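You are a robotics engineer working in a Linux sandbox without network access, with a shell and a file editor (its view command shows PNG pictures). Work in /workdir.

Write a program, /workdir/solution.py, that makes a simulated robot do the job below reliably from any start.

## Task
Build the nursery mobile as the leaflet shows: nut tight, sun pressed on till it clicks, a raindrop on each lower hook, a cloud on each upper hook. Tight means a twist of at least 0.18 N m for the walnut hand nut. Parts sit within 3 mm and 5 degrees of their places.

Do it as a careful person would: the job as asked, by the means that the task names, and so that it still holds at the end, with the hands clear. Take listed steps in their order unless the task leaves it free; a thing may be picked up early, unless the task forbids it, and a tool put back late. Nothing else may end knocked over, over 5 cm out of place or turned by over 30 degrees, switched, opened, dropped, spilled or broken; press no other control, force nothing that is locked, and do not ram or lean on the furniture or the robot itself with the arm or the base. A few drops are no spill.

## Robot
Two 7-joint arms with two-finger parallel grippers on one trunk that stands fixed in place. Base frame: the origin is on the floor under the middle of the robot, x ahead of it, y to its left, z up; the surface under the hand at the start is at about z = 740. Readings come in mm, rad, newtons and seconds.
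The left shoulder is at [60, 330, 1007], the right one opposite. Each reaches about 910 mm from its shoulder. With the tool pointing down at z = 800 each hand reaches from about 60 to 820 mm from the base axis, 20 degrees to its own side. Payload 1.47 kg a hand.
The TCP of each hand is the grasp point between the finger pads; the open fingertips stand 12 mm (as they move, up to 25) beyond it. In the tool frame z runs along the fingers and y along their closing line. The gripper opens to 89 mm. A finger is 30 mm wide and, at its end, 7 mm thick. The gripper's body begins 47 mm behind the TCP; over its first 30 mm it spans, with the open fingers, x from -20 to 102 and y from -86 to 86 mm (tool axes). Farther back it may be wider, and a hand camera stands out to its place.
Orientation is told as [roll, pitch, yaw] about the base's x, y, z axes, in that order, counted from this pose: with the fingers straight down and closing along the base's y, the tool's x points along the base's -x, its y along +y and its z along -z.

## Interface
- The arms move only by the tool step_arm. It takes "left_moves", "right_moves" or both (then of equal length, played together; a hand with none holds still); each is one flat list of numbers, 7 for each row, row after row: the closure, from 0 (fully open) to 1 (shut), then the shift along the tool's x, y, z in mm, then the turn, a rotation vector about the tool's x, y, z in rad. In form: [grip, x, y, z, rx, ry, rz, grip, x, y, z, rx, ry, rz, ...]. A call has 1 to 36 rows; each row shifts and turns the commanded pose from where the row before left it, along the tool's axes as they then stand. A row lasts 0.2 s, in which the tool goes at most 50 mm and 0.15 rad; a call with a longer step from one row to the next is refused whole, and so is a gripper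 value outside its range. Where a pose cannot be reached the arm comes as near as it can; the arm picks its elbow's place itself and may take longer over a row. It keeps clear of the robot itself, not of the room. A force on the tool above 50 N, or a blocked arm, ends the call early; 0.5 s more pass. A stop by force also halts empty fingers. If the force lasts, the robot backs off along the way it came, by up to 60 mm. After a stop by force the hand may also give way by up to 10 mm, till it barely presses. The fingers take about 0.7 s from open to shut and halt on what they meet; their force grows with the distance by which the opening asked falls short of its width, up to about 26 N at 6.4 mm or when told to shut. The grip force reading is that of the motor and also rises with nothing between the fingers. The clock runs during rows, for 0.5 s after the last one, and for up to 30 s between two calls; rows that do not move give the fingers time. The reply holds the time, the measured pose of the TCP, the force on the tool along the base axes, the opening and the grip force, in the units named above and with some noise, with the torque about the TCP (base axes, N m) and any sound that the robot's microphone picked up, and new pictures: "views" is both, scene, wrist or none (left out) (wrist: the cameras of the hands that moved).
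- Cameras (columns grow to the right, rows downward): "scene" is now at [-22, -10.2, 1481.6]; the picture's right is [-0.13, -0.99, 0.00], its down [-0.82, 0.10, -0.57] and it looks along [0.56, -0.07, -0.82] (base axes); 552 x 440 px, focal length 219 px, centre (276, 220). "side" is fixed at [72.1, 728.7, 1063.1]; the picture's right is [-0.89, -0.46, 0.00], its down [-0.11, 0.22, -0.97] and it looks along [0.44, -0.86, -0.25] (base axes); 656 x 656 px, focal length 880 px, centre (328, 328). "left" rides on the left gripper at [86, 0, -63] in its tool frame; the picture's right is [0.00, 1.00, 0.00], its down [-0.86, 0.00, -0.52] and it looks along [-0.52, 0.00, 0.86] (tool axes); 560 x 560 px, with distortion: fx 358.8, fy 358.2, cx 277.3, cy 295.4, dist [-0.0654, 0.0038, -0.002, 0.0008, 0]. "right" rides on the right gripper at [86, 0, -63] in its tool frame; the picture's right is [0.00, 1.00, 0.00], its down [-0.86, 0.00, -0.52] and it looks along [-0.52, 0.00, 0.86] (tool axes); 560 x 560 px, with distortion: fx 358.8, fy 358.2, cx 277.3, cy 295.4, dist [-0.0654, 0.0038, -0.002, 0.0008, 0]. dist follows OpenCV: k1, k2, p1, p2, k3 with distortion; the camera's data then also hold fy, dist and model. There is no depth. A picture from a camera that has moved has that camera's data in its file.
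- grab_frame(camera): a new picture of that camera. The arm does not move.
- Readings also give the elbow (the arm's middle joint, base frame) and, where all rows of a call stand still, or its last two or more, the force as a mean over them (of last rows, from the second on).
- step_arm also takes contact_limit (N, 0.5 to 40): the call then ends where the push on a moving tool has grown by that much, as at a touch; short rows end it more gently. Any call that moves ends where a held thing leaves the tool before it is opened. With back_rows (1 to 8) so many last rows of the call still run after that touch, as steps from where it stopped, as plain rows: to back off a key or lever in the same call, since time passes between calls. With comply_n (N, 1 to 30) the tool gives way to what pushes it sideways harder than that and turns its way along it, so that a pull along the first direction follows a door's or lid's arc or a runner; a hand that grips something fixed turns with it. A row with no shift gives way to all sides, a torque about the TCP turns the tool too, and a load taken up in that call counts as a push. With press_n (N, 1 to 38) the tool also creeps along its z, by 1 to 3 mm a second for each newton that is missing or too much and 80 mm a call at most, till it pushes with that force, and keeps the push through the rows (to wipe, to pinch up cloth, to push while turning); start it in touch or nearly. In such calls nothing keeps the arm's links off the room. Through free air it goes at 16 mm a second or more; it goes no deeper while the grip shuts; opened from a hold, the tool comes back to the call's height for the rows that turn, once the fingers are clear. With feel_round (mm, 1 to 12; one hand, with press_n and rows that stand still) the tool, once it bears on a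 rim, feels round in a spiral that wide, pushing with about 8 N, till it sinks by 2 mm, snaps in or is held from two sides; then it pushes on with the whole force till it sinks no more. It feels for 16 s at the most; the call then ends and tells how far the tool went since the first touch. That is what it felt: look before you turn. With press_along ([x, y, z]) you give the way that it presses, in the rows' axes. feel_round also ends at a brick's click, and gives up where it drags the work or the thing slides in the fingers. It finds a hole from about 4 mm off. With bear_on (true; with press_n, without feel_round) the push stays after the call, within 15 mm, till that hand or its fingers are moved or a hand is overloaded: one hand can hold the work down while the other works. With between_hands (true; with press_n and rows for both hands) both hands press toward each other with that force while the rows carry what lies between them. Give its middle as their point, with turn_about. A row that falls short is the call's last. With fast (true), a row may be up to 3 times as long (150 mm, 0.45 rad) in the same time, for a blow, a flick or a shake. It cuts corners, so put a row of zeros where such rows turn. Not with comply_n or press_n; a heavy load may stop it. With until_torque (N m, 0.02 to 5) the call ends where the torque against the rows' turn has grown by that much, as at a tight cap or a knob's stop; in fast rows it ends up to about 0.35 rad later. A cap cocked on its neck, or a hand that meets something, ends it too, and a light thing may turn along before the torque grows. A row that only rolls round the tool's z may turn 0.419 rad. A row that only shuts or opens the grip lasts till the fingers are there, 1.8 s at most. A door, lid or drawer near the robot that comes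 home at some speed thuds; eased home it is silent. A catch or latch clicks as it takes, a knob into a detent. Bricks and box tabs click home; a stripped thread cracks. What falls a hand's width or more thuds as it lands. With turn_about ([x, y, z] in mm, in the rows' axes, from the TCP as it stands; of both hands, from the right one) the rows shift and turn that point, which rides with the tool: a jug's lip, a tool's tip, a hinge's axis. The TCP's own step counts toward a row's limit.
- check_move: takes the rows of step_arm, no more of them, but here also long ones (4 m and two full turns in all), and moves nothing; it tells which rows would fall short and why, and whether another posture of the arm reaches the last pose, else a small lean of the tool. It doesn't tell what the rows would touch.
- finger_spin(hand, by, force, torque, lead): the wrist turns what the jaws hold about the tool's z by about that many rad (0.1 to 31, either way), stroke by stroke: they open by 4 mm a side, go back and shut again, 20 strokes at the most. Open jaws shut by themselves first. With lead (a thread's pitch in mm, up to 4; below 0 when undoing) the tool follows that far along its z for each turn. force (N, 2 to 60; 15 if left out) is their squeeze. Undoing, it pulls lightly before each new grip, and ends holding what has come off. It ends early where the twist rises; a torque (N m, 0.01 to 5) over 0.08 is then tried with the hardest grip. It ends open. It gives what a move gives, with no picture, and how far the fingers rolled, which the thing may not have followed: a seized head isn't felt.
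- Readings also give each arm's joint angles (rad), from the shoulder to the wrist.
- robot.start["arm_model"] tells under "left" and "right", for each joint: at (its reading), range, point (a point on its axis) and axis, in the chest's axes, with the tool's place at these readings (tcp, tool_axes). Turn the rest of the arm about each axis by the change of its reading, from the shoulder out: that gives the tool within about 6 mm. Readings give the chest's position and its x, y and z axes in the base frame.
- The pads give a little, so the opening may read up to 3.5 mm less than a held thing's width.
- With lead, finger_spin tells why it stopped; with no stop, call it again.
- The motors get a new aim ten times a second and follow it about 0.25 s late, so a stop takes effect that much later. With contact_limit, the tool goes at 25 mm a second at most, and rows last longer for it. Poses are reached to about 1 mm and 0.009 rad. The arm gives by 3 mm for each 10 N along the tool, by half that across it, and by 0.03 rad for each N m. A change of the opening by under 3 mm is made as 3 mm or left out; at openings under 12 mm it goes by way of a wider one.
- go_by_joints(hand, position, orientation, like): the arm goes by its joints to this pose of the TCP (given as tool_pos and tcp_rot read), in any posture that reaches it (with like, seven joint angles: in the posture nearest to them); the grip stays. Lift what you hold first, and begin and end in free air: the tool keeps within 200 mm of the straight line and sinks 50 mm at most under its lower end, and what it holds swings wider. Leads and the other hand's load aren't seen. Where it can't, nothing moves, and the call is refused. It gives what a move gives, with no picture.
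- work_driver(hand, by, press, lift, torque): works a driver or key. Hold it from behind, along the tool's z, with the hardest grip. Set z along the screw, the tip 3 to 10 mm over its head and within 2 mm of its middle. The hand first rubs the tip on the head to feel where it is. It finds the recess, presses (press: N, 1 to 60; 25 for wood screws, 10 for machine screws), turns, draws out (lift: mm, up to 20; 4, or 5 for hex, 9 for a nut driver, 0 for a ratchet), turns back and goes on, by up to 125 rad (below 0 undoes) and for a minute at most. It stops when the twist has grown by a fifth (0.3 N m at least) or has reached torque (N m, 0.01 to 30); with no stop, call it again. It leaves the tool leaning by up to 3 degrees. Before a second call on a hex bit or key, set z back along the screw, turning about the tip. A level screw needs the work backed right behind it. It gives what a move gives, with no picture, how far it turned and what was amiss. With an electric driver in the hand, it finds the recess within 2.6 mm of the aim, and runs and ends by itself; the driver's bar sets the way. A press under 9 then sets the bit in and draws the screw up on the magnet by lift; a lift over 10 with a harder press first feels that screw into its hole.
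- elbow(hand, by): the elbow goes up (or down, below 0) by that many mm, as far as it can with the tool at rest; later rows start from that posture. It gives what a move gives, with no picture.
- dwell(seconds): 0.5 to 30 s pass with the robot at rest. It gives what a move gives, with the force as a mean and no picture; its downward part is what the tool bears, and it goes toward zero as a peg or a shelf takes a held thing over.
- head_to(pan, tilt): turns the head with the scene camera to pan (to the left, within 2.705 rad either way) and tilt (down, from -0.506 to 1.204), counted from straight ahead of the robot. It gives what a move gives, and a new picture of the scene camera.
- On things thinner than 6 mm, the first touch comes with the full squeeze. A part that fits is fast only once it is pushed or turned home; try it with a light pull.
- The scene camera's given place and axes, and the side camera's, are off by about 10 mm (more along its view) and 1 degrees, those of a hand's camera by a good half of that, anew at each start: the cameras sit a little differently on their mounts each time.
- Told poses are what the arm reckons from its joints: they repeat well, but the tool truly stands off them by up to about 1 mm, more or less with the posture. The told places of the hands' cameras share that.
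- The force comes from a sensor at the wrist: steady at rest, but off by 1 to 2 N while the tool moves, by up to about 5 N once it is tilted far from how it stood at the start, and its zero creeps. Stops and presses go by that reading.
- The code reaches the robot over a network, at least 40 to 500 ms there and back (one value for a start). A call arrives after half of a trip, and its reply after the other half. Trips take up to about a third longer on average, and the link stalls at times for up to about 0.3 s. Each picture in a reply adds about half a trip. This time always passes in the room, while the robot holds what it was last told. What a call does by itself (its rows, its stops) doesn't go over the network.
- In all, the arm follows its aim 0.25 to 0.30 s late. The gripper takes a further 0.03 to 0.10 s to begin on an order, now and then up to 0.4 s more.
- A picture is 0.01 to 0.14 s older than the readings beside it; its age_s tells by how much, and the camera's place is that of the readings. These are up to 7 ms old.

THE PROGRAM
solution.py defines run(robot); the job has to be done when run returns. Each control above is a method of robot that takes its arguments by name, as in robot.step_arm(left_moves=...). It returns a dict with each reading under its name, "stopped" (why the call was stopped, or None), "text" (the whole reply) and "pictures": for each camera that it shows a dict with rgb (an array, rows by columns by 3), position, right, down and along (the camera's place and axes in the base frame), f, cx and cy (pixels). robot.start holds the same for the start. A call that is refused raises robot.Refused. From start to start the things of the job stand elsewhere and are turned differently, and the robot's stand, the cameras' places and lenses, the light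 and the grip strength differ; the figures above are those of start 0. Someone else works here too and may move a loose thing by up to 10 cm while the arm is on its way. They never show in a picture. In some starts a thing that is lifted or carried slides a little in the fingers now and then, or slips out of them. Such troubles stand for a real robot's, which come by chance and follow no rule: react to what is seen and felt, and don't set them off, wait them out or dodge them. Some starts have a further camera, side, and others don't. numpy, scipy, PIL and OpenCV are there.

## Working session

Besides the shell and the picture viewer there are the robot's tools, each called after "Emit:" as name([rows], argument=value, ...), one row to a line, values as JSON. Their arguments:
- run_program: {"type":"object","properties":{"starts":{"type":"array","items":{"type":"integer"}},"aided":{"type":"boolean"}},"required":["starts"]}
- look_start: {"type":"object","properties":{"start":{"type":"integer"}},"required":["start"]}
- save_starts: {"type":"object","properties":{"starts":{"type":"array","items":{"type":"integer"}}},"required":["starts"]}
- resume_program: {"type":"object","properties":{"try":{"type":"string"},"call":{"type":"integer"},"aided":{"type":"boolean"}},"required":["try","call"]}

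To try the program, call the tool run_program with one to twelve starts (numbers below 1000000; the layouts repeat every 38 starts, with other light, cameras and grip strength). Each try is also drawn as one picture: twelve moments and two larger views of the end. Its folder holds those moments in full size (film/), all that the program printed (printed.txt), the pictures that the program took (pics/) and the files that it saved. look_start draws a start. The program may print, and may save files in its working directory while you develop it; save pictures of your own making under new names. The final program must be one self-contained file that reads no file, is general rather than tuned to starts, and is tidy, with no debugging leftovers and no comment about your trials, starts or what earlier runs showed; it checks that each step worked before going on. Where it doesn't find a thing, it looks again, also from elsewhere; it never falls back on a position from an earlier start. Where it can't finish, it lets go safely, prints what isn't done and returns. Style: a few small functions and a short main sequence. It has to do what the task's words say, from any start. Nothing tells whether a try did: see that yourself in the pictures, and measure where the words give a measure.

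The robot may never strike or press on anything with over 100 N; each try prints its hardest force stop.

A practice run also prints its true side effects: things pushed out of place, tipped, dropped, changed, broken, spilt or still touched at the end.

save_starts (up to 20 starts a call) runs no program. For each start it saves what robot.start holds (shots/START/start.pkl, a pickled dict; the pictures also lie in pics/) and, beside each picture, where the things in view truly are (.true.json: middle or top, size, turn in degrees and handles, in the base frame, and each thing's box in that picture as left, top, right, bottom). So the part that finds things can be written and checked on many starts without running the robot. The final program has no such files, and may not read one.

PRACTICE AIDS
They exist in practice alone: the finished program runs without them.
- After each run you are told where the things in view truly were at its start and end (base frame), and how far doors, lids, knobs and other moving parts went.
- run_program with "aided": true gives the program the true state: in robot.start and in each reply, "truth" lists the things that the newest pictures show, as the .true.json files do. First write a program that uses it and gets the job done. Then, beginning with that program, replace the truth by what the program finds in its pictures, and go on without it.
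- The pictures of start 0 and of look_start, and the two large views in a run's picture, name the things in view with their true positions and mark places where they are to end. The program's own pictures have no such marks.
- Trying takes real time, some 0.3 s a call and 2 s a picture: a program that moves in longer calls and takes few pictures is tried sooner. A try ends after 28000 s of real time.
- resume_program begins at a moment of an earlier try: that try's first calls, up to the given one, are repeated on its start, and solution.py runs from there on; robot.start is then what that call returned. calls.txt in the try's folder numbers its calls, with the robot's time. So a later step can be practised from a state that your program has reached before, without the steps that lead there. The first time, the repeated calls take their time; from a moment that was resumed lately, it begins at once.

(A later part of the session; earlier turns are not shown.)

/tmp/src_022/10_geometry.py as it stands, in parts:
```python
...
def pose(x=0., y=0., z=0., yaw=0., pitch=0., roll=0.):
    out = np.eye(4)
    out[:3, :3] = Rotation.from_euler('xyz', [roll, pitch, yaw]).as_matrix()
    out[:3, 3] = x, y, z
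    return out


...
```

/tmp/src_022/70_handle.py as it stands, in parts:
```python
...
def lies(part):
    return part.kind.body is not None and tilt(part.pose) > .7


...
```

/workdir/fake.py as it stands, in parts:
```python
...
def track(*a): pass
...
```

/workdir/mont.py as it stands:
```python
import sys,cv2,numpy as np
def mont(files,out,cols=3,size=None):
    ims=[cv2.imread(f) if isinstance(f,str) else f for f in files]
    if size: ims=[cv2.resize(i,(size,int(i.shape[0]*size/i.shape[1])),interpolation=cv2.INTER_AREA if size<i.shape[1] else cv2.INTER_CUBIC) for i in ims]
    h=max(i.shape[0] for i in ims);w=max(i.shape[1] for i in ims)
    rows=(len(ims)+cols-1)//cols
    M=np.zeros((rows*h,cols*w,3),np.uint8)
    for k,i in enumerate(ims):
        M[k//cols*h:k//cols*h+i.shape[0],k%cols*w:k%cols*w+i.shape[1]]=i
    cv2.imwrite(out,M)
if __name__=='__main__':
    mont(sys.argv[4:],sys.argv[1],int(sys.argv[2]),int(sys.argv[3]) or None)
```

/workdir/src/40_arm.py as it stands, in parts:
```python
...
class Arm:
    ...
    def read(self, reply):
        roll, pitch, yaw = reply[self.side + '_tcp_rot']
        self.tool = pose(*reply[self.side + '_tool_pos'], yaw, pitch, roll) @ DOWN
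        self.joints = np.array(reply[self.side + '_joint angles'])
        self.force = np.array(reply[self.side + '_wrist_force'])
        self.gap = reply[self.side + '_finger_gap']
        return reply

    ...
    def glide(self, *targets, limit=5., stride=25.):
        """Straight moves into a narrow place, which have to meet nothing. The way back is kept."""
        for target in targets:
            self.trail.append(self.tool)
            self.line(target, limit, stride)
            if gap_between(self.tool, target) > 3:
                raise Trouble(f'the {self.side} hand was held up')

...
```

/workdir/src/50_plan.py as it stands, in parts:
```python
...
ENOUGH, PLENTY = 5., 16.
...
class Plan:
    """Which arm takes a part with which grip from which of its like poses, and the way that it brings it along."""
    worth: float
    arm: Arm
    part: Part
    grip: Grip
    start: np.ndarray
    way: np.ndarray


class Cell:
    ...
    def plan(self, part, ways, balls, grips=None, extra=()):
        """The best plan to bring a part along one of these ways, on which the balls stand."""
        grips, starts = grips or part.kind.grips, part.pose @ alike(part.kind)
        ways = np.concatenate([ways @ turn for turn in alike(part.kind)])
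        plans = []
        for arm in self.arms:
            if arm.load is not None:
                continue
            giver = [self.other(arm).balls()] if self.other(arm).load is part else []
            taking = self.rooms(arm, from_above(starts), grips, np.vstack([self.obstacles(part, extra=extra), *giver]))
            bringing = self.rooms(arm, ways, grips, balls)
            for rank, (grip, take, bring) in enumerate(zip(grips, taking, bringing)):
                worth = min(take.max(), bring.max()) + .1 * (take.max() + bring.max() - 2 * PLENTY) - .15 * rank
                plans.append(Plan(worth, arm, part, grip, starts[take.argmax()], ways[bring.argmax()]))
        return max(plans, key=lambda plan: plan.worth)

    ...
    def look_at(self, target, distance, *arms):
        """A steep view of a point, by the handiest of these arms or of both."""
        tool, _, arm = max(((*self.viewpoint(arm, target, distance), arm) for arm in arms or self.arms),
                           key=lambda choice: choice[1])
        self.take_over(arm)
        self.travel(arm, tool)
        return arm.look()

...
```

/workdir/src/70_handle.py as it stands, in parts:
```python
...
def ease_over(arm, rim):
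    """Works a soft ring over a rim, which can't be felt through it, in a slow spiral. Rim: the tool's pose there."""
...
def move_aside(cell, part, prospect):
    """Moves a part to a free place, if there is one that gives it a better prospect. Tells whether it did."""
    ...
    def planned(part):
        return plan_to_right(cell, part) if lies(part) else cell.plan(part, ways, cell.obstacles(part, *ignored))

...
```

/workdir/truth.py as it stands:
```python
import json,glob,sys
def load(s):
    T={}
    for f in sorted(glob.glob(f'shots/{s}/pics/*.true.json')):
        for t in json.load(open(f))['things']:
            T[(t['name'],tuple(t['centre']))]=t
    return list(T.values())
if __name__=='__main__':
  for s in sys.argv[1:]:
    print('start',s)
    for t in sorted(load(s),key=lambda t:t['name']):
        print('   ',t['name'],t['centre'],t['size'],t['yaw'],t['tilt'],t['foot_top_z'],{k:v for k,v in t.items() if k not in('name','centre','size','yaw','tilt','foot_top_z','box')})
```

```bash
cd /workdir; cat src/60_look.py src/70_handle.py
```

```text
# ---------------------------------------------------------------- looking round

def calibrate(arm):
    """Finds how the hand's camera really sits, from the outlines of its own fingers. Gives a view of the board."""
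    side, sights = np.sign(arm.rest[1, 3]), []
    arm.swing(arm.chain.solve(pose(440, 20 + 60 * side, 1070, -side * np.pi / 2, .45) @ DOWN)[0])
    for opening in (22., 45., 67., 89.):
        arm.spread(opening)
        view = View(arm.look().picture, np.eye(4), NOMINAL_MOUNT, arm.gap)
        view.free[5:-5, 5:-5] = 1
        sights.append((view, fingers(arm.gap)))
    guesses = [pose(x, y, z) for x in range(-15, 16, 3) for y in range(-12, 13, 3) for z in range(-18, 19, 3)]
    rough = explore(sights, guesses, np.zeros(3), [1.5, 1.5, 1.5, .008, .008, .008], (3, 2, 1.2, .8))
    fine = refine(sights, rough, np.eye(4), [8, 8, 8, .03, .03, .03], (6, 4, 3, 2, 1.5, 1.5))
    note('calibrate', arm.side, match(sights, fine), difference(fine, np.eye(4)))  #DBG
    if match(sights, fine)[0] < .5:
        raise Trouble(f'the {arm.side} camera does not show the fingers clearly')
    arm.mount = inverse(fine) @ NOMINAL_MOUNT
    view = View(view.picture, arm.tool, arm.mount, arm.gap)
    arm.swing(arm.chain.solve(arm.rest)[0])
    return view


def aim_camera(cell, arm):
    """Corrects the camera's tilt by how the base's hole wanders while the hand turns above it. Gives the hole's poses."""
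    cell.take_over(arm)
    posture = np.nan_to_num(arm.chain.solve([pose(*cell.base.pose[:2, 3], 1030, yaw) @ DOWN for yaw in (0, np.pi)]))
    posture, holes, tools = posture[np.argmax(posture[:, 3])], [], []
    for posture[6] in (-2.1, 0, 2.1):
        cell.travel(arm, arm.chain.forward(posture)[0][0])
        where, quality = fit([(arm.look(), BASE.shape)], cell.base.pose, 24, [3, 3, 0, 0, 0, .05], [9, 9, 0, 0, 0, 1])
        if quality < FOUND:
            raise Trouble('the base is not where it was')
        holes.append(where @ pose(z=24))
        tools.append(arm.tool)
    points, pivot = np.array(holes)[:, :, 3:], 20 * UP
    seen, true = ((inverse(tools) @ point).mean(0)[:3, 0] - pivot for point in (points, points.mean(0)))
    arm.mount = stirred(arm.mount, pose(*pivot), np.r_[0, 0, 0, np.cross(unit(seen), unit(true))])[0]
    note('aim', arm.side, points.mean(0)[:3, 0], 'bias', seen - true, 'spread', (inverse(tools) @ (points - points.mean(0)))[:, :2, 0].ravel().round(1).tolist(), [np.degrees(heading(hole)) for hole in holes])  #DBG
    return holes


def find_base(cell):
    """Brings both arms to rest, with their cameras calibrated, and finds the mobile's base."""
    for arm in cell.arms:
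        arm.line(pose(z=max(0, 1100 - arm.tool[2, 3])) @ arm.tool, stride=40.)
    for arm in cell.arms:
        arm.swing(arm.chain.solve(arm.rest)[0])
    views = [calibrate(arm) for arm in cell.arms]
    found = [locate(views, BASE, point, pose(*point))
             for point in patches(views, BASE, grid(np.eye(4), (300, 720), (-200, 260)))[:8]]
    where, quality = max(found, key=lambda result: result[1], default=(None, 0))
    note('base', where is not None and where[:3, 3], [result[1] for result in found])  #DBG
    if quality < FOUND:
        raise Trouble('the base is not to be seen')
    cell.frame = cell.base.pose = pose(*where[:2, 3], BOARD, (heading(where) + np.pi / 4) % (np.pi / 2) - np.pi / 4)
    holes = np.array([hole for arm in cell.arms for hole in aim_camera(cell, arm)])
    cell.frame = cell.base.pose = pose(*holes[:, :2, 3].mean(0), BOARD, heading(holes.mean(0)))


def vacant(cell, point):
    """Whether a part could be at this place: it is neither another known thing nor part of the surroundings."""
    x, y, _ = carried(inverse(cell.frame), point[None])[0]
    taken = [size(spot(part)[:2] - point[:2]) < part.kind.spot[1] + 13
             for part in (*cell.loose(), cell.base, cell.holder) if part.pose is not None]
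    return not (any(taken) or x < -220 or (x > 165 and abs(y) < 225) or (x > 75 and y < -315))


def identify(cell, views):
    """Gives a pose to each thing that has none, as far as the views show it. The plainest kinds come first."""
    area = grid(cell.frame, (-250, 250), (-450, 350))
    for kind in (TEAL_RING, RED_RING, SUN, DROP, HOLDER, SMALL_CROSS, SLEEVE, CLOUD, NUT, LARGE_CROSS):
        lost = [part for part in (cell.holder, *cell.parts) if part.kind is kind and part.pose is None]
        points = [point for point in patches(views, kind, area) if vacant(cell, point)] if lost else []
        doubtful = {}
        for point in points[:12 + 5 * len(lost)]:
            if lost and vacant(cell, point):
                where, quality = locate(views, kind, point, cell.frame)
                note('identify', kind.name, quality, true_error(Part(kind), where) if quality else '')  #DBG
                if quality > SURE and vacant(cell, spot(Part(kind, where))):
                    lost.pop().pose = where
                elif quality > FOUND - .08:
                    doubtful[Part(kind, where)] = quality
        for part in sorted(doubtful, key=doubtful.get, reverse=True):
            with suppress(Trouble):
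                if lost and vacant(cell, spot(part)):
                    where, quality = locate([cell.look_at(spot(part), 230)], kind, spot(part), cell.frame)
                    note('inspect', kind.name, doubtful[part], quality, true_error(part, where) if quality else '')  #DBG
                    if quality > SURE - .08:
                        lost.pop().pose = where
    post = cell.first(POST)
    if post.pose is None and cell.holder.pose is not None:
        post.pose = cell.holder.pose @ pose(z=2)


def survey(cell):
    """Looks over the work place, and again from other places, till it is known where all the parts are."""
    left, right = cell.arms
    targets = [(right, 50, -120), (right, 50, -320), (right, -120, -320), (right, -120, -120),
               (left, -120, 60), (left, -100, 230), (left, 80, 230), (left, 50, 40)]
    for shift, distance in ((0, 330), (-45, 290), (45, 290)):
        views = []
        for arm, x, y in targets:
            with suppress(Trouble):
                views.append(cell.look_at((cell.frame @ pose(x + shift, y + shift))[:3, 3], distance, arm))
        record('survey', views=views, frame=cell.frame)  #DBG
        for part in cell.loose() + [cell.holder] * (cell.holder.pose is not None):
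            sights = best_sights(views, part.kind, spot(part))
            if sights and refit(part, [view for view, _ in sights])[1] < FOUND:
                note('gone', part.kind.name, part.pose[:3, 3])  #DBG
                part.pose = None
        identify(cell, views)
        compare(cell)  #DBG
        if all(part.pose is not None for part in cell.parts):
            return


def check_hold(arm, view):
    """Sees that the load is still in the hand, and how it sits there."""
    grip, kind = arm.grip, arm.load.kind
    squash = np.diag([1, min(1., arm.gap / grip.width) if grip.tight else 1., 1, 1])
    shape = Shape(moved(inverse(arm.hold) @ squash @ arm.hold, kind.shape.probes))
    sights = [(View(view.picture, np.eye(4), arm.mount, view.gap), shape)]
    height = (inverse(arm.hold) @ pose(z=17))[2, 3]
    turn = .05 * (kind in (LARGE_CROSS, SMALL_CROSS))
    firm = refine(sights, arm.hold, pose(z=17), [1.5, .3, .6, .003, .01, turn + 1e-4])
    slid, quality = fit(sights, arm.hold, height, [2, 0, 3, 0, .08, turn], [3, .3, 3, .003, .15, turn])
    slipped = quality > match(sights, firm)[0] + .12
    record('hold', view=sights[0][0], kind=kind.name, shape=shape, prior=arm.hold, firm=firm, slid=slid)  #DBG
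    note('hold', kind.name, arm.gap, match(sights, arm.hold), 'firm', match(sights, firm), difference(firm, arm.hold), 'slid', quality, difference(slid, arm.hold))  #DBG
    if max(quality, match(sights, firm)[0]) < .25 or not arm.has(grip.width):
        raise Trouble(f'the {kind.name} is not in the hand')
    arm.hold = slid if slipped else firm


def track(cell, part, views, shape, height, rise):
    """Sees where a part of the mobile is, by a shape in its frame; the rest of the mobile is shifted with it."""
    sights = [(view, shape) for view in views]
    turn = .02 * (part.kind not in (POST, BASE))
    where, quality = fit(sights, part.pose, height, [2, 2, 0, 0, 0, turn], [4, 4, rise, 0, 0, turn * 3])
    record('track', views=views, kind=part.kind.name, shape=shape, prior=part.pose, fit=where)  #DBG
    note('track', part.kind.name, quality, where[:3, 3], difference(where, part.pose))  #DBG
    if quality < .3:
        raise Trouble(f'the {part.kind.name} is not where it was')
    where[2, 3] = part.pose[2, 3]
    shift = pose(*(where - part.pose)[:3, 3])
    for other in cell.mobile():
        other.pose = shift @ other.pose
    part.pose = where


def confirm(arm, part):
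    """Sees that a part that was just let go is where it was meant to be."""
    sights = [(arm.look(), part.kind.shape)]
    turn = .05 * bool(part.kind.symmetry)
    where, quality = fit(sights, part.pose, part.kind.spot[3], [1.5, 1.5, 0, 0, 0, turn], [3, 3, .5, .02, .02, turn * 2])
    record('confirm', view=sights[0][0], kind=part.kind.name, prior=part.pose, fit=where)  #DBG
    note('confirm', part.kind.name, quality, difference(where, part.pose))  #DBG
    if quality < .25 or gap_between(where, part.pose) > 7:
        part.pose = None
        raise Trouble(f'the {part.kind.name} did not stay in its place')


# ---------------------------------------------------------------- handling parts

def pick(cell, plan):
    """Takes a part from where it lies, or from the other hand, and lifts it."""
    arm, part, grip, giver = plan.arm, plan.part, plan.grip, cell.other(plan.arm)
    note('pick', part.kind.name, arm.side, part.pose[:3, 3], 'worth', plan.worth, 'grip', list(part.kind.grips).index(grip) if grip in part.kind.grips else 'body')  #DBG
    if plan.worth < 0:
        raise Trouble(f'there is no room to take the {part.kind.name}')
    if giver.load is not part:
        cell.take_over(arm)
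    arm.spread(grip.wide)
    part.pose = plan.start
    views = cell.look_twice(arm, part.pose @ grip.tool @ pose(z=-80), spot(part), part.kind in STACK or not stands(part))
    where, quality = refit(part, views)
    record('pick', views=views, kind=part.kind.name, prior=part.pose, fit=where)  #DBG
    note('  seen', quality, where[:3, 3], difference(where, part.pose), true_error(part, where))  #DBG
    if quality < .33:
        raise Trouble(f'the {part.kind.name} is not where it was')
    part.pose, tool = where, where @ grip.tool
    arm.glide(tool @ pose(z=-35), tool, limit=3.)
    offset = difference(inverse(arm.tool) @ tool, np.eye(4)) * [1, 0, 1, 0, 1, 0]
    arm.spread(grip.tight)
    note('  shut', arm.gap, arm.force, offset)  #DBG
    if not arm.has(grip.width):
        arm.spread(grip.wide)
        raise Trouble(f'the fingers missed the {part.kind.name}')
    arm.load, arm.grip, arm.origin = part, grip, part.pose
    arm.hold = nudged(np.eye(4), offset)[0] @ inverse(grip.tool)
    if giver.load is part:
        giver.release()
        cell.park(giver)
    arm.trail = [pose(z=80) @ arm.tool]
    arm.withdraw()


def let_go(arm, where):
    part, part.pose = arm.load, where
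    arm.release()
    return part


def feel_in(arm, seat, limit, stride):
    """Lowers the tool to its seat. Where the load is held up, it taps round that place till the load goes on."""
    pattern = [pose(radius * np.cos(turn), radius * np.sin(turn), 0, twist * np.cos(3 * turn))
               for radius, count, twist in ((0, 1, 0), (1.1, 6, .02), (2.1, 12, .04), (3.2, 18, .02)) for turn in angles(count)]
    aim, level = seat, np.inf
    while True:
        arm.line(pose(z=-1.5) @ aim, limit, stride)
        short = arm.tool[2, 3] - seat[2, 3]
        note('  tap', (aim - seat)[:2, 3], 'short', short, arm.force)  #DBG
        if short < 4:
            return
        if short < level - 3:
            level, aims = short, [pose(*aim[:3, 3]) @ offset @ pose(*-aim[:3, 3]) @ aim for offset in pattern]
        if not aims:
            raise Trouble(f'the {arm.load.kind.name} does not go in')
        aim = aims.pop(0)
        arm.line(pose(z=3) @ arm.tool)
        arm.line(pose(z=short + 3) @ aim)


def ease_over(arm, rim):
    """Works a soft ring over a rim, which can't be felt through it, in a slow spiral. Rim: the tool's pose there."""
    for _ in range(3):
        arm.glide(pose(z=3) @ rim)
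        for step in range(1, 25):
            radius, turn = min(.25 * step, 2.8), step * np.pi / 3
            arm.line(pose(radius * np.cos(turn), radius * np.sin(turn), 1.5 - step / 3) @ rim)
        arm.line(pose(z=-10) @ rim)
        before = rim @ arm.hold
        check_hold(arm, arm.look())
        note('eased', difference(arm.tool @ arm.hold, before))  #DBG
        if (arm.tool @ arm.hold)[2, 3] < before[2, 3] - 6:
            return
        rim = pose(*(before - rim @ arm.hold)[:3, 3]) @ rim
    raise Trouble(f'the {arm.load.kind.name} does not go over the shoulder of the post')


def put_down(cell, arm, goal):
    """Sets the load on the board, or the post back into its holder."""
    seat = goal @ inverse(arm.hold)
    cell.travel(arm, pose(z=80) @ seat)
    arm.glide(pose(z=30) @ seat)
    if arm.load.kind is POST:
        feel_in(arm, seat, 4., 2.)
    else:
        arm.line(pose(z=-.7) @ seat, 2.5, 2.5)
    return let_go(arm, goal)


def free_places(cell, part):
    """Upright poses for a part on the board, clear of the mobile and of the other things, the freest first."""
    def extent(thing):
        return (size(thing.kind.shape.balls[:, :2]) + thing.kind.shape.balls[:, 3]).max()

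    points = grid(cell.frame, (-180, 125), (-270, 271))[::15, ::15].reshape(-1, 3)
    others = [other for other in (*cell.loose(), cell.holder) if other is not part]
    free = np.min([size(points - spot(other) * [1, 1, 0]) - extent(other) for other in others]
                  + [size(points[:, :2] - cell.base.pose[:2, 3]) - 125], 0) - extent(part)
    worth = np.minimum(free, 40) - .03 * size(points - spot(part) * [1, 1, 0])
    yaws = angles(4 * part.kind.symmetry)[:4] if part.kind.symmetry else [0.]
    return [pose(x, y, BOARD, yaw) for x, y, _ in points[free > 15][np.argsort(-worth[free > 15])] for yaw in yaws]


def move_aside(cell, part, prospect):
    """Moves a part to a free place, if there is one that gives it a better prospect. Tells whether it did."""
    best, start, least = None, part.pose, prospect() + 2
    for goal in free_places(cell, part)[:60]:
        part.pose = goal
        onward, part.pose = prospect(), start
        if onward > least:
            plan = cell.plan(part, from_above(goal), cell.obstacles(part), part.kind.grips + part.kind.spare_grips)
            if min(onward, plan.worth) > least:
                best, least = plan, min(onward, plan.worth)
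                if least > PLENTY - 5:
                    break
    note('aside', part.kind.name, start[:3, 3], least, best and best.way[-1][:3, 3])  #DBG
    if best is None or least < 0:
        return False
    pick(cell, best)
    check_hold(best.arm, best.arm.look())
    confirm(best.arm, put_down(cell, best.arm, best.way[-1]))
    return True


def plan_to_right(cell, part):
    """The best plan to take a lying part by its body and hold it upright for the other hand."""
    height, width = part.kind.body
    upward = np.arctan2(part.pose[2, 1], part.pose[2, 0])
    grips = [grip(height, width + 13, width - 3.5, width, side * tilt(part.pose), (0, 14.5), upward + (side < 0) * np.pi)
             for side in (-1, 1)]
    stands = np.array([[pose(x, 0, 1010, yaw)] for x in (300, 360) for yaw in angles(12)])
    return cell.plan(part, stands, cell.obstacles(part), grips)


def fetch(cell, kind, ways, ignored=()):
    """Takes a part of this kind in a grip that suits one of the ways, on which the ignored things don't count."""
    def planned(part):
        return plan_to_right(cell, part) if lies(part) else cell.plan(part, ways, cell.obstacles(part, *ignored))

    if not cell.loose(kind):
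        raise Trouble(f'no {kind.name} is to be seen')
    plan = max(map(planned, cell.loose(kind)), key=lambda plan: plan.worth + 4 * lies(plan.part))
    part = plan.part
    for thing in sorted(cell.loose(), key=lambda thing: size(spot(thing) - spot(part)))[:3]:
        if plan.worth < ENOUGH and not lies(thing) and move_aside(cell, thing, lambda: planned(part).worth):
            plan = planned(part)
    pick(cell, plan)
    if lies(part):
        cell.travel(plan.arm, plan.way[-1] @ inverse(plan.arm.hold))
        check_hold(plan.arm, plan.arm.look())
        part.pose = plan.arm.tool @ plan.arm.hold
        plan = planned(part)
        pick(cell, plan)
    return plan


def recover(cell):
    """Frees both hands, putting back what they hold."""
    for arm in cell.arms:
        arm.withdraw()
        if arm.load is not None:
            arm.spread(0.)
            if arm.gap < 1.2:
                arm.load.pose, arm.load = None, None
    for arm in cell.arms:
        if arm.load is not None:
            cell.take_over(arm)
            goals = np.array([arm.origin, *free_places(cell, arm.load)[:80]])
            room = cell.rooms(arm, from_above(goals), [replace(arm.grip, tool=inverse(arm.hold))], cell.obstacles())[0]
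            put_down(cell, arm, goals[np.argmax((room > 0) & (goals[:, 2, 3] < 800))])
```

```bash
cd /workdir; cat src/80_steps.py; cat dev.py; cat fake.py; cat build.py
```

```text
# ---------------------------------------------------------------- the steps of the job

def hook(cross, kind, number):
    """The frame of a hook for this sort of ornament: under its dip, at the cross's foot, with x outward."""
    _, hollow, bearing = HOOKS[kind]
    return cross @ pose(yaw=bearing + number * np.pi / 2) @ pose(hollow)


def on_hook(where, kind, out=0., up=-3.5, lean=0.):
    """The pose of an ornament with its eye at this place of a hook's frame; by default, as it hangs."""
    return where @ pose(out, 0, up, pitch=lean) @ pose(z=-kind.eye, yaw=np.pi / 2)


def hook_ways(where, kind):
    """An ornament's ways over a hook's ball to the dip, with its eye more or less leaning outward."""
    return np.array([[on_hook(where, kind, out, up, lean) for out, up in ((42, 35), (36, 16), (16, 15), (11, 10.5), (0, 4))]
                     for lean in (0, .12, .25)])


def make_room(cell):
    """Moves away the parts that could not be reached any more once the crosses are on the post."""
    foot = cell.base.pose @ pose(z=4)
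    coming = [Part(kind, foot @ pose(z=height)) for kind, (_, height) in STACK.items()]
    coming += [Part(kind, on_hook(hook(foot @ pose(z=STACK[cross][1]), kind, number), kind))
               for kind, (cross, _, _) in HOOKS.items() for number in range(4)]

    def prospect(part):
        turn = min(cell.parts.index(part), len(STACK))
        balls = cell.obstacles(part, *cell.parts[:turn], extra=coming[:turn] if part.kind in STACK else coming)
        starts = from_above(part.pose @ alike(part.kind))
        return max(cell.rooms(arm, starts, part.kind.grips, balls).max() for arm in cell.arms)

    for part in cell.loose(SLEEVE, RED_RING, NUT, SUN, DROP, CLOUD):
        if gap_between(part.pose, foot) < 180 and prospect(part) < ENOUGH + 2:
            move_aside(cell, part, lambda: prospect(part))


def landmark(cell):
    """The part that the next one of the stack goes on, the shape to know it by, and that shape's height."""
    post = cell.first(POST)
    if not post.mounted:
        return cell.base, BASE.shape, 24
    if not cell.first(SLEEVE).mounted:
        return post, Shape(STUD, block(10, 115, 178, BEECH, 5)), 200
    return post, Shape(STUD), 200


def stack(cell, kind):
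    """Puts a part on the post, or the post into the base."""
    below, shape, height = landmark(cell)
    release, end = (level + 4 * (kind is POST) for level in STACK[kind])
    entry = 20 if kind is POST else 207 - release
    plan = fetch(cell, kind, from_above(below.pose @ pose(z=release), entry + 65), cell.mobile())
    arm, goal = plan.arm, inverse(below.pose) @ plan.way[-1]
    views = cell.look_twice(arm, plan.way[0] @ inverse(arm.hold), below.pose[:3, 3])
    check_hold(arm, views[-1])
    track(cell, below, views, shape, height, 3 if len(views) > 1 else .3)
    seat = below.pose @ goal @ inverse(arm.hold)
    arm.glide(pose(z=entry + 6) @ seat)
    if kind is TEAL_RING:
        ease_over(arm, pose(z=78) @ seat)
        seat = pose(z=(seat @ inverse(arm.grip.tool) - seat @ arm.hold)[2, 3]) @ seat
    feel_in(arm, seat, *{SUN: (1.5, 1.), POST: (6., 2.)}.get(kind, (3.5, 2.5)))
    if kind is POST:
        arm.wait(4, press_n=10)
    part = let_go(arm, below.pose @ goal @ pose(z=end - release if kind is LARGE_CROSS else 0))
    confirm(arm, part)
    part.mounted = True


def steady(cell, arm):
    """Presses the base down with shut fingers, between two arms of the large cross, and keeps it so."""
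    press = grip(33, 0, 0, 0, -.66, (0, 24), np.pi)
    ways = np.array([[cell.base.pose @ pose(yaw=np.pi / 4 + turn + aside) @ pose(47)]
                     for aside in (0, .15, -.15) for turn in angles(4)])
    tool = ways[np.argmax(cell.rooms(arm, ways, [press], cell.obstacles(cell.base, cell.first(TEAL_RING))))][0] @ press.tool
    cell.take_over(arm)
    arm.spread(0.)
    cell.travel(arm, tool @ pose(z=-80))
    arm.glide(tool @ pose(z=-12))
    if arm.line(tool @ pose(z=6), 3., 2.):
        raise Trouble('the base is not under the fingers')
    along = unit(.45 * UP - .55 * arm.tool[2, :3])
    arm.wait(6, press_n=25, bear_on=True, press_along=along.tolist())
    note('steady', arm.side, arm.tool[:3, 3], arm.force)  #DBG


def tighten(cell):
    """Runs the nut down and tightens it, while the other hand keeps the base from turning along."""
    nut = cell.first(NUT)
    left, right = cell.arms
    tools = from_above(nut.pose @ alike(NUT))
    rooms = [cell.rooms(arm, tools, NUT.grips, cell.obstacles(*cell.mobile()))[0] for arm in cell.arms]
    arm = right if rooms[1].max() > ENOUGH else left
    steady(cell, cell.other(arm))
    arm.spread(NUT.grips[0].wide)
    nut.pose = tools[np.argmax(rooms[arm is right]), -1]
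    views = cell.look_twice(arm, nut.pose @ NUT.grips[0].tool @ pose(z=-70), nut.pose[:3, 3])
    track(cell, nut, views, NUT.shape, 9, 3)
    tool = nut.pose @ NUT.grips[0].tool
    arm.glide(tool)
    for _ in range(5):
        reply = arm.call('finger_spin', hand=arm.side, by=31, force=15, torque=.25, lead=1.25)
        nut.pose = pose(z=arm.tool[2, 3] - tool[2, 3]) @ tool @ inverse(NUT.grips[0].tool)
        note('spin', arm.tool[:3, 3], reply['text'][:200].split('\n')[0], [line for line in reply['text'].split('\n') if 'roll' in line or 'stopped' in line])  #DBG
        if 'rose to the torque' in reply['text']:
            break
    else:
        raise Trouble('the nut does not get tight')
    arm.grip = NUT.grips[0]
    arm.release()
    cell.park(arm)
    cell.other(arm).withdraw()
    if nut.pose[2, 3] > cell.first(POST).pose[2, 3] + STACK[NUT][1] + 2.5:
        raise Trouble('the nut is stuck before its seat')


def press_sun(cell):
    """Presses the sun down with shut fingers till it clicks."""
    sun = cell.first(SUN)
    arm = min(cell.arms, key=lambda arm: gap_between(arm.tool, sun.pose))
    top = pose(*sun.pose[:2, 3], sun.pose[2, 3] + 55, heading(arm.tool @ DOWN)) @ DOWN
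    cell.travel(arm, pose(z=25) @ top)
    arm.spread(0.)
    arm.trail = [pose(z=60) @ top]
    arm.line(pose(z=-8) @ top, 2., 2.)
    note('sun top', arm.tool[:3, 3], top[2, 3])  #DBG
    clicked = any(arm.wait(5, press_n=force).get('heard') for force in (18, 24, 32))
    note('pressed', clicked, arm.tool[:3, 3], arm.force)  #DBG
    arm.withdraw()
    if not clicked:
        raise Trouble('the sun did not click')


def hang(cell, kind, number):
    """Threads an ornament's eye over a hook."""
    cross = cell.first(HOOKS[kind][0])
    plan = fetch(cell, kind, hook_ways(hook(cross.pose, kind, number), kind))
    arm, way = plan.arm, inverse(cross.pose) @ plan.way
    cell.travel(arm, plan.way[0] @ inverse(arm.hold))
    view = arm.look()
    check_hold(arm, view)
    track(cell, cross, [view], Shape(hooks(*HOOKS[kind][1:])), 11, .3)
    tools = cross.pose @ way @ inverse(arm.hold) @ pose(-1.2)
    arm.glide(tools[1], limit=3.)
    arm.glide(*tools[2:], limit=2.5, stride=4.)
    part = let_go(arm, on_hook(hook(cross.pose, kind, number), kind))
    confirm(arm, part)
    part.mounted = True


def hooks_from_left(cell, kind):
    cross = cell.first(HOOKS[kind][0])
    return sorted(range(4), key=lambda number: -hook(cross.pose, kind, number)[1, 3])


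def attempt(cell, step, *arguments):
    """Does a step. After trouble it frees the hands, looks round and begins the step anew."""
    if begin(cell, step, arguments):  #DBG
        return  #DBG
    for tries_left in reversed(range(4)):
        try:
            return step(cell, *arguments)
        except Trouble as trouble:
            print(f'{step.__name__}: {trouble}')
            recover(cell)
            if not tries_left:
                raise
            if cell.frame is not None:
                survey(cell)


def run(robot):
    robot = watched(robot)  #DBG
    cell = Cell(robot)
    try:
        attempt(cell, find_base)
        attempt(cell, survey)
        for kind in STACK:
            if kind in (POST, LARGE_CROSS):
                attempt(cell, make_room)
            attempt(cell, stack, kind)
            if kind is NUT:
                attempt(cell, tighten)
        attempt(cell, press_sun)
        for kind in HOOKS:
            for number in hooks_from_left(cell, kind):
                attempt(cell, hang, kind, number)
    except Trouble as trouble:
        missing = [part.kind.name for part in cell.parts if not part.mounted]
        print(f'Not finished, because {trouble}. Not in place: {", ".join(missing) or "nothing"}.')
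    for arm in cell.arms:
        with suppress(Trouble):
            cell.park(arm)
    finish(cell)  #DBG
import pickle,time,os,traceback
np.set_printoptions(precision=2,suppress=True,linewidth=250)
RESUME=None      # (run folder, step index)
STOP_AFTER=999
D=dict(calls=0,step=0,rec=0,truth=[],time=0.,robot=None,skip=0)
NAMES={'blue felt raindrop':DROP,'white felt cloud':CLOUD,'teal felt ring':TEAL_RING,'red spacer ring':RED_RING,'yellow felt sun':SUN,'mobile post':POST,'large hook cross':LARGE_CROSS,'small hook cross':SMALL_CROSS,'white spacer sleeve':SLEEVE,'walnut hand nut':NUT}
HALF={DROP:32,CLOUD:27.5,TEAL_RING:5,RED_RING:5,SUN:15,POST:103.5,LARGE_CROSS:9,SMALL_CROSS:9,SLEEVE:22,NUT:7}
def fmt(x):
    if isinstance(x,(float,np.floating)): return '%.2f'%x
    if isinstance(x,np.ndarray) and x.shape==(6,): return str(np.r_[x[:3],np.degrees(x[3:])].round(1)).replace('  ',' ')
    if isinstance(x,np.ndarray) and x.shape==(1,): return '%.2f'%x[0]
    if isinstance(x,np.ndarray): return str(x.round(1)).replace('  ',' ')
    if isinstance(x,list): return '['+' '.join(fmt(y) for y in x)+']'
    return str(x)
def note(*a):
    with open('notes.txt','a') as f: f.write('%d %.0fs '%(D['calls'],D['time'])+' '.join(fmt(x) for x in a)+'\n')
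def pack(x):
    if isinstance(x,View):
        pic={k:v for k,v in x.picture.items() if k!='rgb'}; pic['png']=cv2.imencode('.png',x.picture['rgb'])[1]
        return dict(view=1,pic=pic,tool=x.tool,mount=inverse(x.tool)@x.camera,gap=x.gap)
    if isinstance(x,Shape): return x.probes
    if isinstance(x,list): return [pack(y) for y in x]
    return x
def record(tag,**k):
    D['rec']+=1
    pickle.dump(dict({a:pack(b) for a,b in k.items()},truth=D['truth'],calls=D['calls']),open('rec_%03d_%s.pkl'%(D['calls'],tag),'wb'))
def true_error(part,where):
    T=[t for t in D['truth'] if NAMES.get(t['name']) is part.kind]
    if not T: return ''
    c=carried(where,HALF[part.kind]*UP[None])[0]; t=min(T,key=lambda t:size(c-t['centre'])); per=360/max(part.kind.symmetry,1)
    return 'TRUE e%s yaw %.0f tilt %.0f/%s'%(fmt(c-t['centre']),(np.degrees(heading(where))-t['yaw']+per/2)%per-per/2 if part.kind.symmetry else 0,np.degrees(tilt(where)),t['tilt'])
def compare(cell):
    for p in cell.parts:
        if not p.mounted: note('  ',p.kind.name,'LOST' if p.pose is None else (fmt(p.pose[:3,3]),true_error(p,p.pose)))
class Watched:
    def __init__(s,robot):
        s.robot,s.Refused=robot,robot.Refused; s.start=dict(robot.start); s.see(s.start)
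        if RESUME:
            old=pickle.load(open('/workdir/runs/%s/state_%02d.pkl'%RESUME,'rb')); s.start={**old['start'],**s.start}; D['old']=old; D['calls']=old['calls']
        D['start']={k:s.start[k] for k in('arm_model','chest position')}
    def see(s,r):
        D['time']=r.get('time',0); new=r.get('truth') or []
        D['truth']=new+[t for t in D['truth'] if not any(n['name']==t['name'] and (size(np.subtract(n['centre'],t['centre']))<12 or NAMES.get(n['name']) not in(DROP,CLOUD)) for n in new)]
    def __getattr__(s,name):
        def call(**k):
            D['calls']+=1
            r=getattr(s.robot,name)(**k); s.see(r)
            if r.get('stopped') and 'as much as was asked' not in r['stopped']: note('STOP',name,r['stopped'][:110])
            if r.get('heard'): note('HEARD',r['heard'])
            return r
        return call
def watched(robot): return Watched(robot)
def things(cell): return [cell.base,cell.holder,*cell.parts]
def begin(cell,step,arguments):
    D['step']+=1
    if RESUME and D['step']==1:
        old=D['old']; cell.frame=old['frame']
        for p,(w,m) in zip(things(cell),old['parts']): p.pose,p.mounted=w,m
        for a,(m,o) in zip(cell.arms,old['arms']): a.mount,a.opening=m,o
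    if RESUME and D['step']<RESUME[1]: return True
    if D['step']>STOP_AFTER: return True
    pickle.dump(dict(calls=D['calls'],start=D['start'],frame=cell.frame,parts=[(p.pose,p.mounted) for p in things(cell)],arms=[(a.mount,a.opening) for a in cell.arms]),open('state_%02d.pkl'%D['step'],'wb'))
    note('=== STEP',D['step'],step.__name__,*[getattr(a,'name',a) for a in arguments])
def finish(cell): note('=== END')
import build,sys,pickle,time,os,traceback
exec(build.source()+open('dev.py').read())
from truth import load
S0=pickle.load(open('shots/0/start.pkl','rb'))
VERB=os.environ.get('V')
OUT=[]
def note(*a):
    OUT.append(' '.join(fmt(x) for x in a))
    if VERB: print(OUT[-1])
def record(*a,**k): pass
class Fake:
    Refused=KeyError
    def __init__(s):
        s.start=S0; s.ch={a:Chain(S0['arm_model'][a],np.array(S0['chest position'])) for a in('left','right')}
        s.q={a:np.array(S0[a+'_joint angles']) for a in s.ch}; s.T={a:s.ch[a].forward(s.q[a])[0][0] for a in s.ch}; s.g={a:89 for a in s.ch}; s.n=0
    def reply(s,stopped=None):
        r=dict(stopped=stopped,text='rose to the torque',heard='snap' if s.press else None,time=0); s.n+=1; s.press=False
        for a in s.ch:
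            r[a+'_tool_pos']=s.T[a][:3,3]; r[a+'_tcp_rot']=Rotation.from_matrix((s.T[a]@DOWN)[:3,:3]).as_euler('xyz'); r[a+'_joint angles']=s.q[a]; r[a+'_wrist_force']=[0,0,0]
            r[a+'_finger_gap']=s.g[a]
        return r
    press=False
    def go_by_joints(s,hand,position,orientation,like):
        s.q[hand]=np.array(like); s.T[hand]=s.ch[hand].forward(s.q[hand])[0][0]; return s.reply()
    def finger_spin(s,hand,**k): s.T[hand]=pose(z=-7)@s.T[hand]; return s.reply()
    def step_arm(s,**k):
        a='left' if 'left_moves' in k else 'right'; rows=np.reshape(k[a+'_moves'],(-1,7)); s.press='press_n' in k
        for r in rows: s.T[a]=s.T[a]@nudged(np.eye(4),r[1:])[0]
        s.g[a]=89*(1-rows[-1,0])
        if s.g[a]==0 and s.width: s.g[a]=s.width
        q=s.ch[a].solve(s.T[a])[0]
        if np.isnan(q).any(): note('UNREACHABLE',a,s.T[a][:3,3])
        else: s.q[a]=q
        return s.reply('as much as was asked' if k.get('contact_limit')==3. and s.g[a]<1 else None)
    width=0
def setup(cell,s):
    T=load(s)
    b=np.array([t for t in T if t['name']=='mobile post'][0]['centre'][:2])-[118,107]
    cell.frame=cell.base.pose=pose(*b,747,-.024); cell.holder.pose=pose(*(b+[118,107]),747,-.024)
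    for t in T:
        k=NAMES[t['name']]; p=next(p for p in cell.parts if p.kind is k and p.pose is None)
        p.pose=pose(*t['centre'][:2],t['foot_top_z'][0],np.radians(t['yaw']))
        if k is SMALL_CROSS: p.pose[2,3]=747
        if t['tilt']>45:
            p.pose=pose(*t['centre'][:2],751.5 if k is CLOUD else 752.7,-.02)@pose(roll=np.radians(t['tilt']))@pose(y=0,z=-10,yaw=np.pi/2 if 92<t['tilt']<97 else 0); p.pose[1,3]+=19
        elif t['tilt']>3: p.pose[2,3]=747
    for a in cell.arms: a.swing(a.chain.solve(a.rest)[0])
def find_base(cell): setup(cell,START)
def survey(cell):
    left, right = cell.arms; P=[p.pose for p in cell.parts]
    for p in cell.parts: p.pose=None
    for arm,x,y in [(right, 50, -120), (right, 50, -320), (right, -120, -320), (right, -120, -120),(left, -120, 60), (left, -100, 230), (left, 80, 230), (left, 50, 40)]:
        cell.look_at(arm, (cell.frame @ pose(x , y ))[:3, 3], 330)
    for p,w in zip(cell.parts,P): p.pose=w
def check_hold(*a): pass
def track(*a): pass
def confirm(*a): pass
def refit(part,views): return part.pose,1.
Arm.look=lambda s:None
def begin(cell,step,arguments): note('===',step.__name__,*[getattr(a,'name',a) for a in arguments])
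def watched(r): return r
_pick=pick
def pick(cell,plan):
    R.width=plan.grip.width; _pick(cell,plan); R.width=0
def attempt(cell,step,*a):
    begin(cell,step,a)
    try: step(cell,*a)
    except Trouble as e:
        note('TROUBLE',step.__name__,*[getattr(x,'name',x) for x in a],e)
        if step is not hang: raise
        for arm in cell.arms: arm.load=None; arm.trail=[]; arm.swing(arm.chain.solve(arm.rest)[0])
for START in (range(int(sys.argv[1]),int(sys.argv[2])) if len(sys.argv)>2 else [int(sys.argv[1])]):
    OUT.clear(); R=Fake(); t0=time.time()
    try: run(R)
    except Exception: traceback.print_exc()
    W=[float(o.split('worth ')[1].split()[0]) for o in OUT if o.startswith('pick')]
    print(START,'calls',R.n,'picks',len(W),'low',sorted(W)[:4],'%.0fs'%(time.time()-t0),[o for o in OUT if 'TROUBLE' in o or 'no way' in o or 'UNREACH' in o],flush=True)
import glob,sys,re
def source(debug=True,files=None):
    out=''
    for f in sorted(glob.glob('/workdir/src/*.py')):
        if files and not any(f.split('/')[-1].startswith(x) for x in files): continue
        for l in open(f):
            if l.rstrip().endswith('#DBG') and not debug: continue
            out+=l
    return out
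if __name__=='__main__':
    mode=sys.argv[1]
    if mode=='final': s=source(False)
    else:
        s=source(True)+'\n\n'+open('/workdir/dev.py').read()
        if mode!='dev': s+='\n\n'+open(mode).read()
    open('/workdir/solution.py','w').write(s)
```

```bash
cd /workdir; export OMP_NUM_THREADS=1
python - <<'E'
s=open('fake.py').read()
s=s.replace("cell.look_at(arm, (cell.frame @ pose(x , y ))[:3, 3], 330)","cell.look_at((cell.frame @ pose(x , y ))[:3, 3], 330, arm)")
s=s.replace("def track(*a): pass","def track(*a): pass\ndef ease_over(arm,rim): arm.glide(rim)")
open('fake.py','w').write(s)
E
V=1 timeout 500 python fake.py 0 2>&1 | cut -c1-170 | grep -v '^  ' | head -70
```

```text
=== find_base
=== survey
=== make_room
aside nut [ 405. -108. 747.] 15.23 [277.9 -93.7 747. ]
pick nut right [ 405. -108. 747.] worth 15.23 grip 0
=== stack post
pick post left [578. 99. 749.] worth 14.78 grip 0
=== stack teal ring
pick teal ring left [566. 240. 747.] worth 8.99 grip 0
=== make_room
=== stack large cross
pick large cross left [385. 184. 747.] worth 14.99 grip 0
=== stack sleeve
pick sleeve left [340. 24. 747.] worth 14.56 grip 1
=== stack small cross
pick small cross right [ 530. -210. 747.] worth 14.81 grip 0
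=== stack red ring
pick red ring left [282. 45. 747.] worth 14.95 grip 0
=== stack nut
pick nut right [277.9 -93.7 747. ] worth 15.02 grip 0
=== tighten
steady left [502.  32. 794.2] [0 0 0]
spin [460.  -8. 957.5] rose to the torque []
=== stack sun
pick sun right [ 587. -121. 747.] worth 12.10 grip 0
=== press_sun
sun top [460.  -8. 997.4] 1005.40
pressed True [460.  -8. 997.4] [0 0 0]
=== hang raindrop 0
pick raindrop right [ 468.2 -328.  753.6] worth 14.88 grip body
pick raindrop left [ 300.  0. 1010.] worth 3.16 grip 0
=== hang raindrop 1
aside raindrop [ 445. -245. 747.] 4.98 None
aside cloud [ 380. -257. 747.] 4.98 None
aside cloud [ 356. -166. 747.] 4.98 None
pick raindrop right [ 445. -245. 747.] worth 2.98 grip 0
=== hang raindrop 3
aside raindrop [ 341. -345. 740.] 4.79 None
aside cloud [ 380. -257. 747.] 4.79 None
aside cloud [ 356. -166. 747.] 4.79 None
pick raindrop right [ 341. -345. 740.] worth 2.79 grip 0
=== hang raindrop 2
aside raindrop [348. -89. 747.] 4.36 None
aside cloud [329. -21. 747.] 4.36 None
aside cloud [ 356. -166. 747.] 4.36 None
pick raindrop right [348. -89. 747.] worth 2.36 grip 0
=== hang cloud 3
aside cloud [ 380. -257. 747.] 6.83 None
aside cloud [ 356. -166. 747.] 6.83 None
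aside cloud [ 478. -104. 747.] 6.83 None
pick cloud right [ 380. -257. 747.] worth 4.83 grip 1
=== hang cloud 2
aside cloud [329. -21. 747.] 6.88 None
aside cloud [ 356. -166. 747.] 6.88 None
aside cloud [ 478. -104. 747.] 6.88 None
pick cloud left [329. -21. 747.] worth 4.88 grip 1
=== hang cloud 0
aside cloud [ 356. -166. 747.] 6.67 None
aside cloud [ 478. -104. 747.] 6.67 None
pick cloud left [ 356. -166. 747.] worth 4.67 grip 1
=== hang cloud 1
aside cloud [ 478. -104. 747.] 5.80 None
pick cloud right [ 478. -104. 747.] worth 3.80 grip 2
=== END
0 calls 330 picks 18 low [2.36, 2.79, 2.98, 3.16] 155s []
```

```bash
cd /workdir; export OMP_NUM_THREADS=1
python - <<'E'
s=open('src/50_plan.py').read()
s=s.replace('''    worth: float
    arm: Arm''','''    worth: float
    room: float
    arm: Arm''')
s=s.replace("plans.append(Plan(worth, arm,","plans.append(Plan(worth, take.max(), arm,")
open('src/50_plan.py','w').write(s)
s=open('src/70_handle.py').read()
s=s.replace("if plan.worth < ENOUGH and not lies(thing) and move_aside(cell, thing, lambda: planned(part).worth):","if plan.room < ENOUGH and not lies(thing) and move_aside(cell, thing, lambda: planned(part).worth):")
open('src/70_handle.py','w').write(s)
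E
timeout 550 python -m cProfile -o /tmp/prof fake.py 0 2>&1 | cut -c1-170; python - <<'E'
import pstats
pstats.Stats('/tmp/prof').sort_stats('cumtime').print_stats(28)
E
```

```text
0 calls 330 picks 18 low [2.36, 2.79, 2.98, 3.16] 15s []
Fri Dec 25 01:09:30 2026    /tmp/prof

         13967159 function calls (13951476 primitive calls) in 15.765 seconds

   Ordered by: cumulative time
   List reduced from 2424 to 28 due to restriction <28>

   ncalls  tottime  percall  cumtime  percall filename:lineno(function)
    401/1    0.028    0.000   15.766   15.766 {built-in method builtins.exec}
        1    0.000    0.000   15.766   15.766 fake.py:1(<module>)
        1    0.000    0.000   15.357   15.357 <string>:1357(run)
       22    0.000    0.000   15.331    0.697 fake.py:66(attempt)
      501    0.442    0.001   10.530    0.021 <string>:118(solve)
    15051    1.297    0.000    9.133    0.001 <string>:108(forward)
       16    0.000    0.000    8.354    0.522 <string>:1147(fetch)
        8    0.001    0.000    7.911    0.989 <string>:1319(hang)
      147    0.010    0.000    5.405    0.037 <string>:745(rooms)
1506/1478    0.001    0.000    5.362    0.004 {built-in method builtins.max}
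       81    0.005    0.000    5.298    0.065 <string>:773(travel)
        8    0.001    0.000    4.888    0.611 <string>:1232(stack)
       30    0.003    0.000    4.387    0.146 <string>:757(plan)
       29    0.000    0.000    4.264    0.147 <string>:1149(planned)
       18    0.000    0.000    4.144    0.230 fake.py:64(pick)
       18    0.001    0.000    4.144    0.230 <string>:1014(pick)
      330    0.001    0.000    3.699    0.011 <string>:554(call)
       27    0.001    0.000    3.622    0.134 <string>:837(look_twice)
      191    0.003    0.000    3.602    0.019 <string>:560(play)
      192    0.005    0.000    3.590    0.019 fake.py:26(step_arm)
      928    1.043    0.001    3.579    0.004 <string>:723(clearance)
   213650    2.228    0.000    3.216    0.000 <string>:27(pose)
      130    0.003    0.000    2.495    0.019 <string>:572(line)
      669    0.008    0.000    2.353    0.004 <string>:781(room)
   106250    1.227    0.000    1.909    0.000 <string>:34(nudged)
       46    0.000    0.000    1.531    0.033 <string>:587(glide)
        2    0.000    0.000    1.451    0.725 <string>:1204(make_room)
```

```bash
cd /workdir; cat r1.py; ls runs | tail -20; ls runs/022_start12 | head -50; cat off.py | head -40
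```

```text
from off import *
ims=[]
for f in sys.argv[1:]:
    r=pickle.load(open(f,'rb')); tag=f.split('_')[-1][:-4]
    K={k.name:k for k in (BASE,HOLDER,*STACK,DROP,CLOUD)}[r['kind']]
    sh=Shape(r['shape']) if 'shape' in r else K.shape
    vs=[unpack(v) for v in r['views']] if 'views' in r else [unpack(r['view'])]
    for v in vs:
        T=r['fit'] if 'fit' in r else r['firm']
        ims.append(label(draw(v,[(sh,T)],out=440,pad=30),f.split('/')[-1][4:-4]))
while len(ims)%3: ims.append(ims[0]*0)
cv2.imwrite('v/r1.png',np.vstack([np.hstack(ims[i:i+3]) for i in range(0,len(ims),3)]))
017_start0
018_start0
019_start0
020_start19
020_start37
021_start1
021_start12
021_start20
021_start24
021_start31
021_start34
021_start4
022_start0
022_start12
022_start4
023_start12
024_start0
025_start0
026_start12
027_start0
calls.txt
film
film.png
notes.txt
pics
printed.txt
rec_047_survey.pkl
rec_052_pick.pkl
rec_080_survey.pkl
rec_085_pick.pkl
rec_093_hold.pkl
rec_101_confirm.pkl
rec_105_pick.pkl
rec_113_hold.pkl
rec_119_confirm.pkl
rec_126_pick.pkl
rec_138_hold.pkl
rec_138_track.pkl
rec_147_confirm.pkl
rec_155_pick.pkl
rec_168_hold.pkl
rec_168_track.pkl
rec_204_confirm.pkl
rec_225_survey.pkl
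rec_245_survey.pkl
rec_263_survey.pkl
rec_281_survey.pkl
rec_301_survey.pkl
rec_319_survey.pkl
rec_337_survey.pkl
rec_357_survey.pkl
rec_375_survey.pkl
solution.py
state_01.pkl
state_02.pkl
state_03.pkl
state_04.pkl
state_05.pkl
import build,pickle,glob,time,sys
from mont import mont
exec(build.source()+open('/workdir/dev.py').read())
QUIET=[]
def note(*a):
    if a[0] not in QUIET: print(' '.join(fmt(x) for x in a))
def unpack(v):
    pic=dict(v['pic'],rgb=cv2.imdecode(v['pic']['png'],1)); return View(pic,v['tool'],v['mount'],v['gap'])
M=pickle.load(open('/workdir/mounts.pkl','rb'))
S0=pickle.load(open('/workdir/shots/0/start.pkl','rb'))
class Rb: start=S0
np.set_printoptions(precision=2,suppress=True,linewidth=170)
def draw(v,sights_poses,box=None,f=3,pad=18,out=None):
    P=[]
    for sh,T in sights_poses:
        s,o,seen=v.outline(sh,T[None]); P.append(np.c_[s[0],unit(o[0])][seen[0]])
    P=np.vstack(P)
    if box is None:
        if not len(P): return np.zeros((out or 100,out or 100,3),np.uint8)
        c=(P[:,:2].min(0)+P[:,:2].max(0))/2; h=min(279,np.ptp(P[:,:2],axis=0).max()/2+pad); c=np.clip(c,h,559-h); box=np.r_[c-h,c+h].astype(int)
    if out: f=out/(box[2]-box[0])
    im=cv2.resize(np.ascontiguousarray(v.picture['rgb'][box[1]:box[3],box[0]:box[2],::-1]),None,fx=f,fy=f,interpolation=cv2.INTER_CUBIC)
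    for x,y,nx,ny in P:
        a=(np.array([x,y])-box[:2]+.5)*f-.5; t=np.array([-ny,nx])*3
        cv2.line(im,tuple(((a-t)*16).astype(int).tolist()),tuple(((a+t)*16).astype(int).tolist()),(255,0,255),1,cv2.LINE_AA,4)
    return cv2.resize(im,(out,out)) if out else im
def label(im,t): cv2.putText(im,t,(3,12),0,.42,(0,0,255),1); return im
LOGS=sorted(glob.glob('/workdir/runs/02[01]*/log.pkl'))
```

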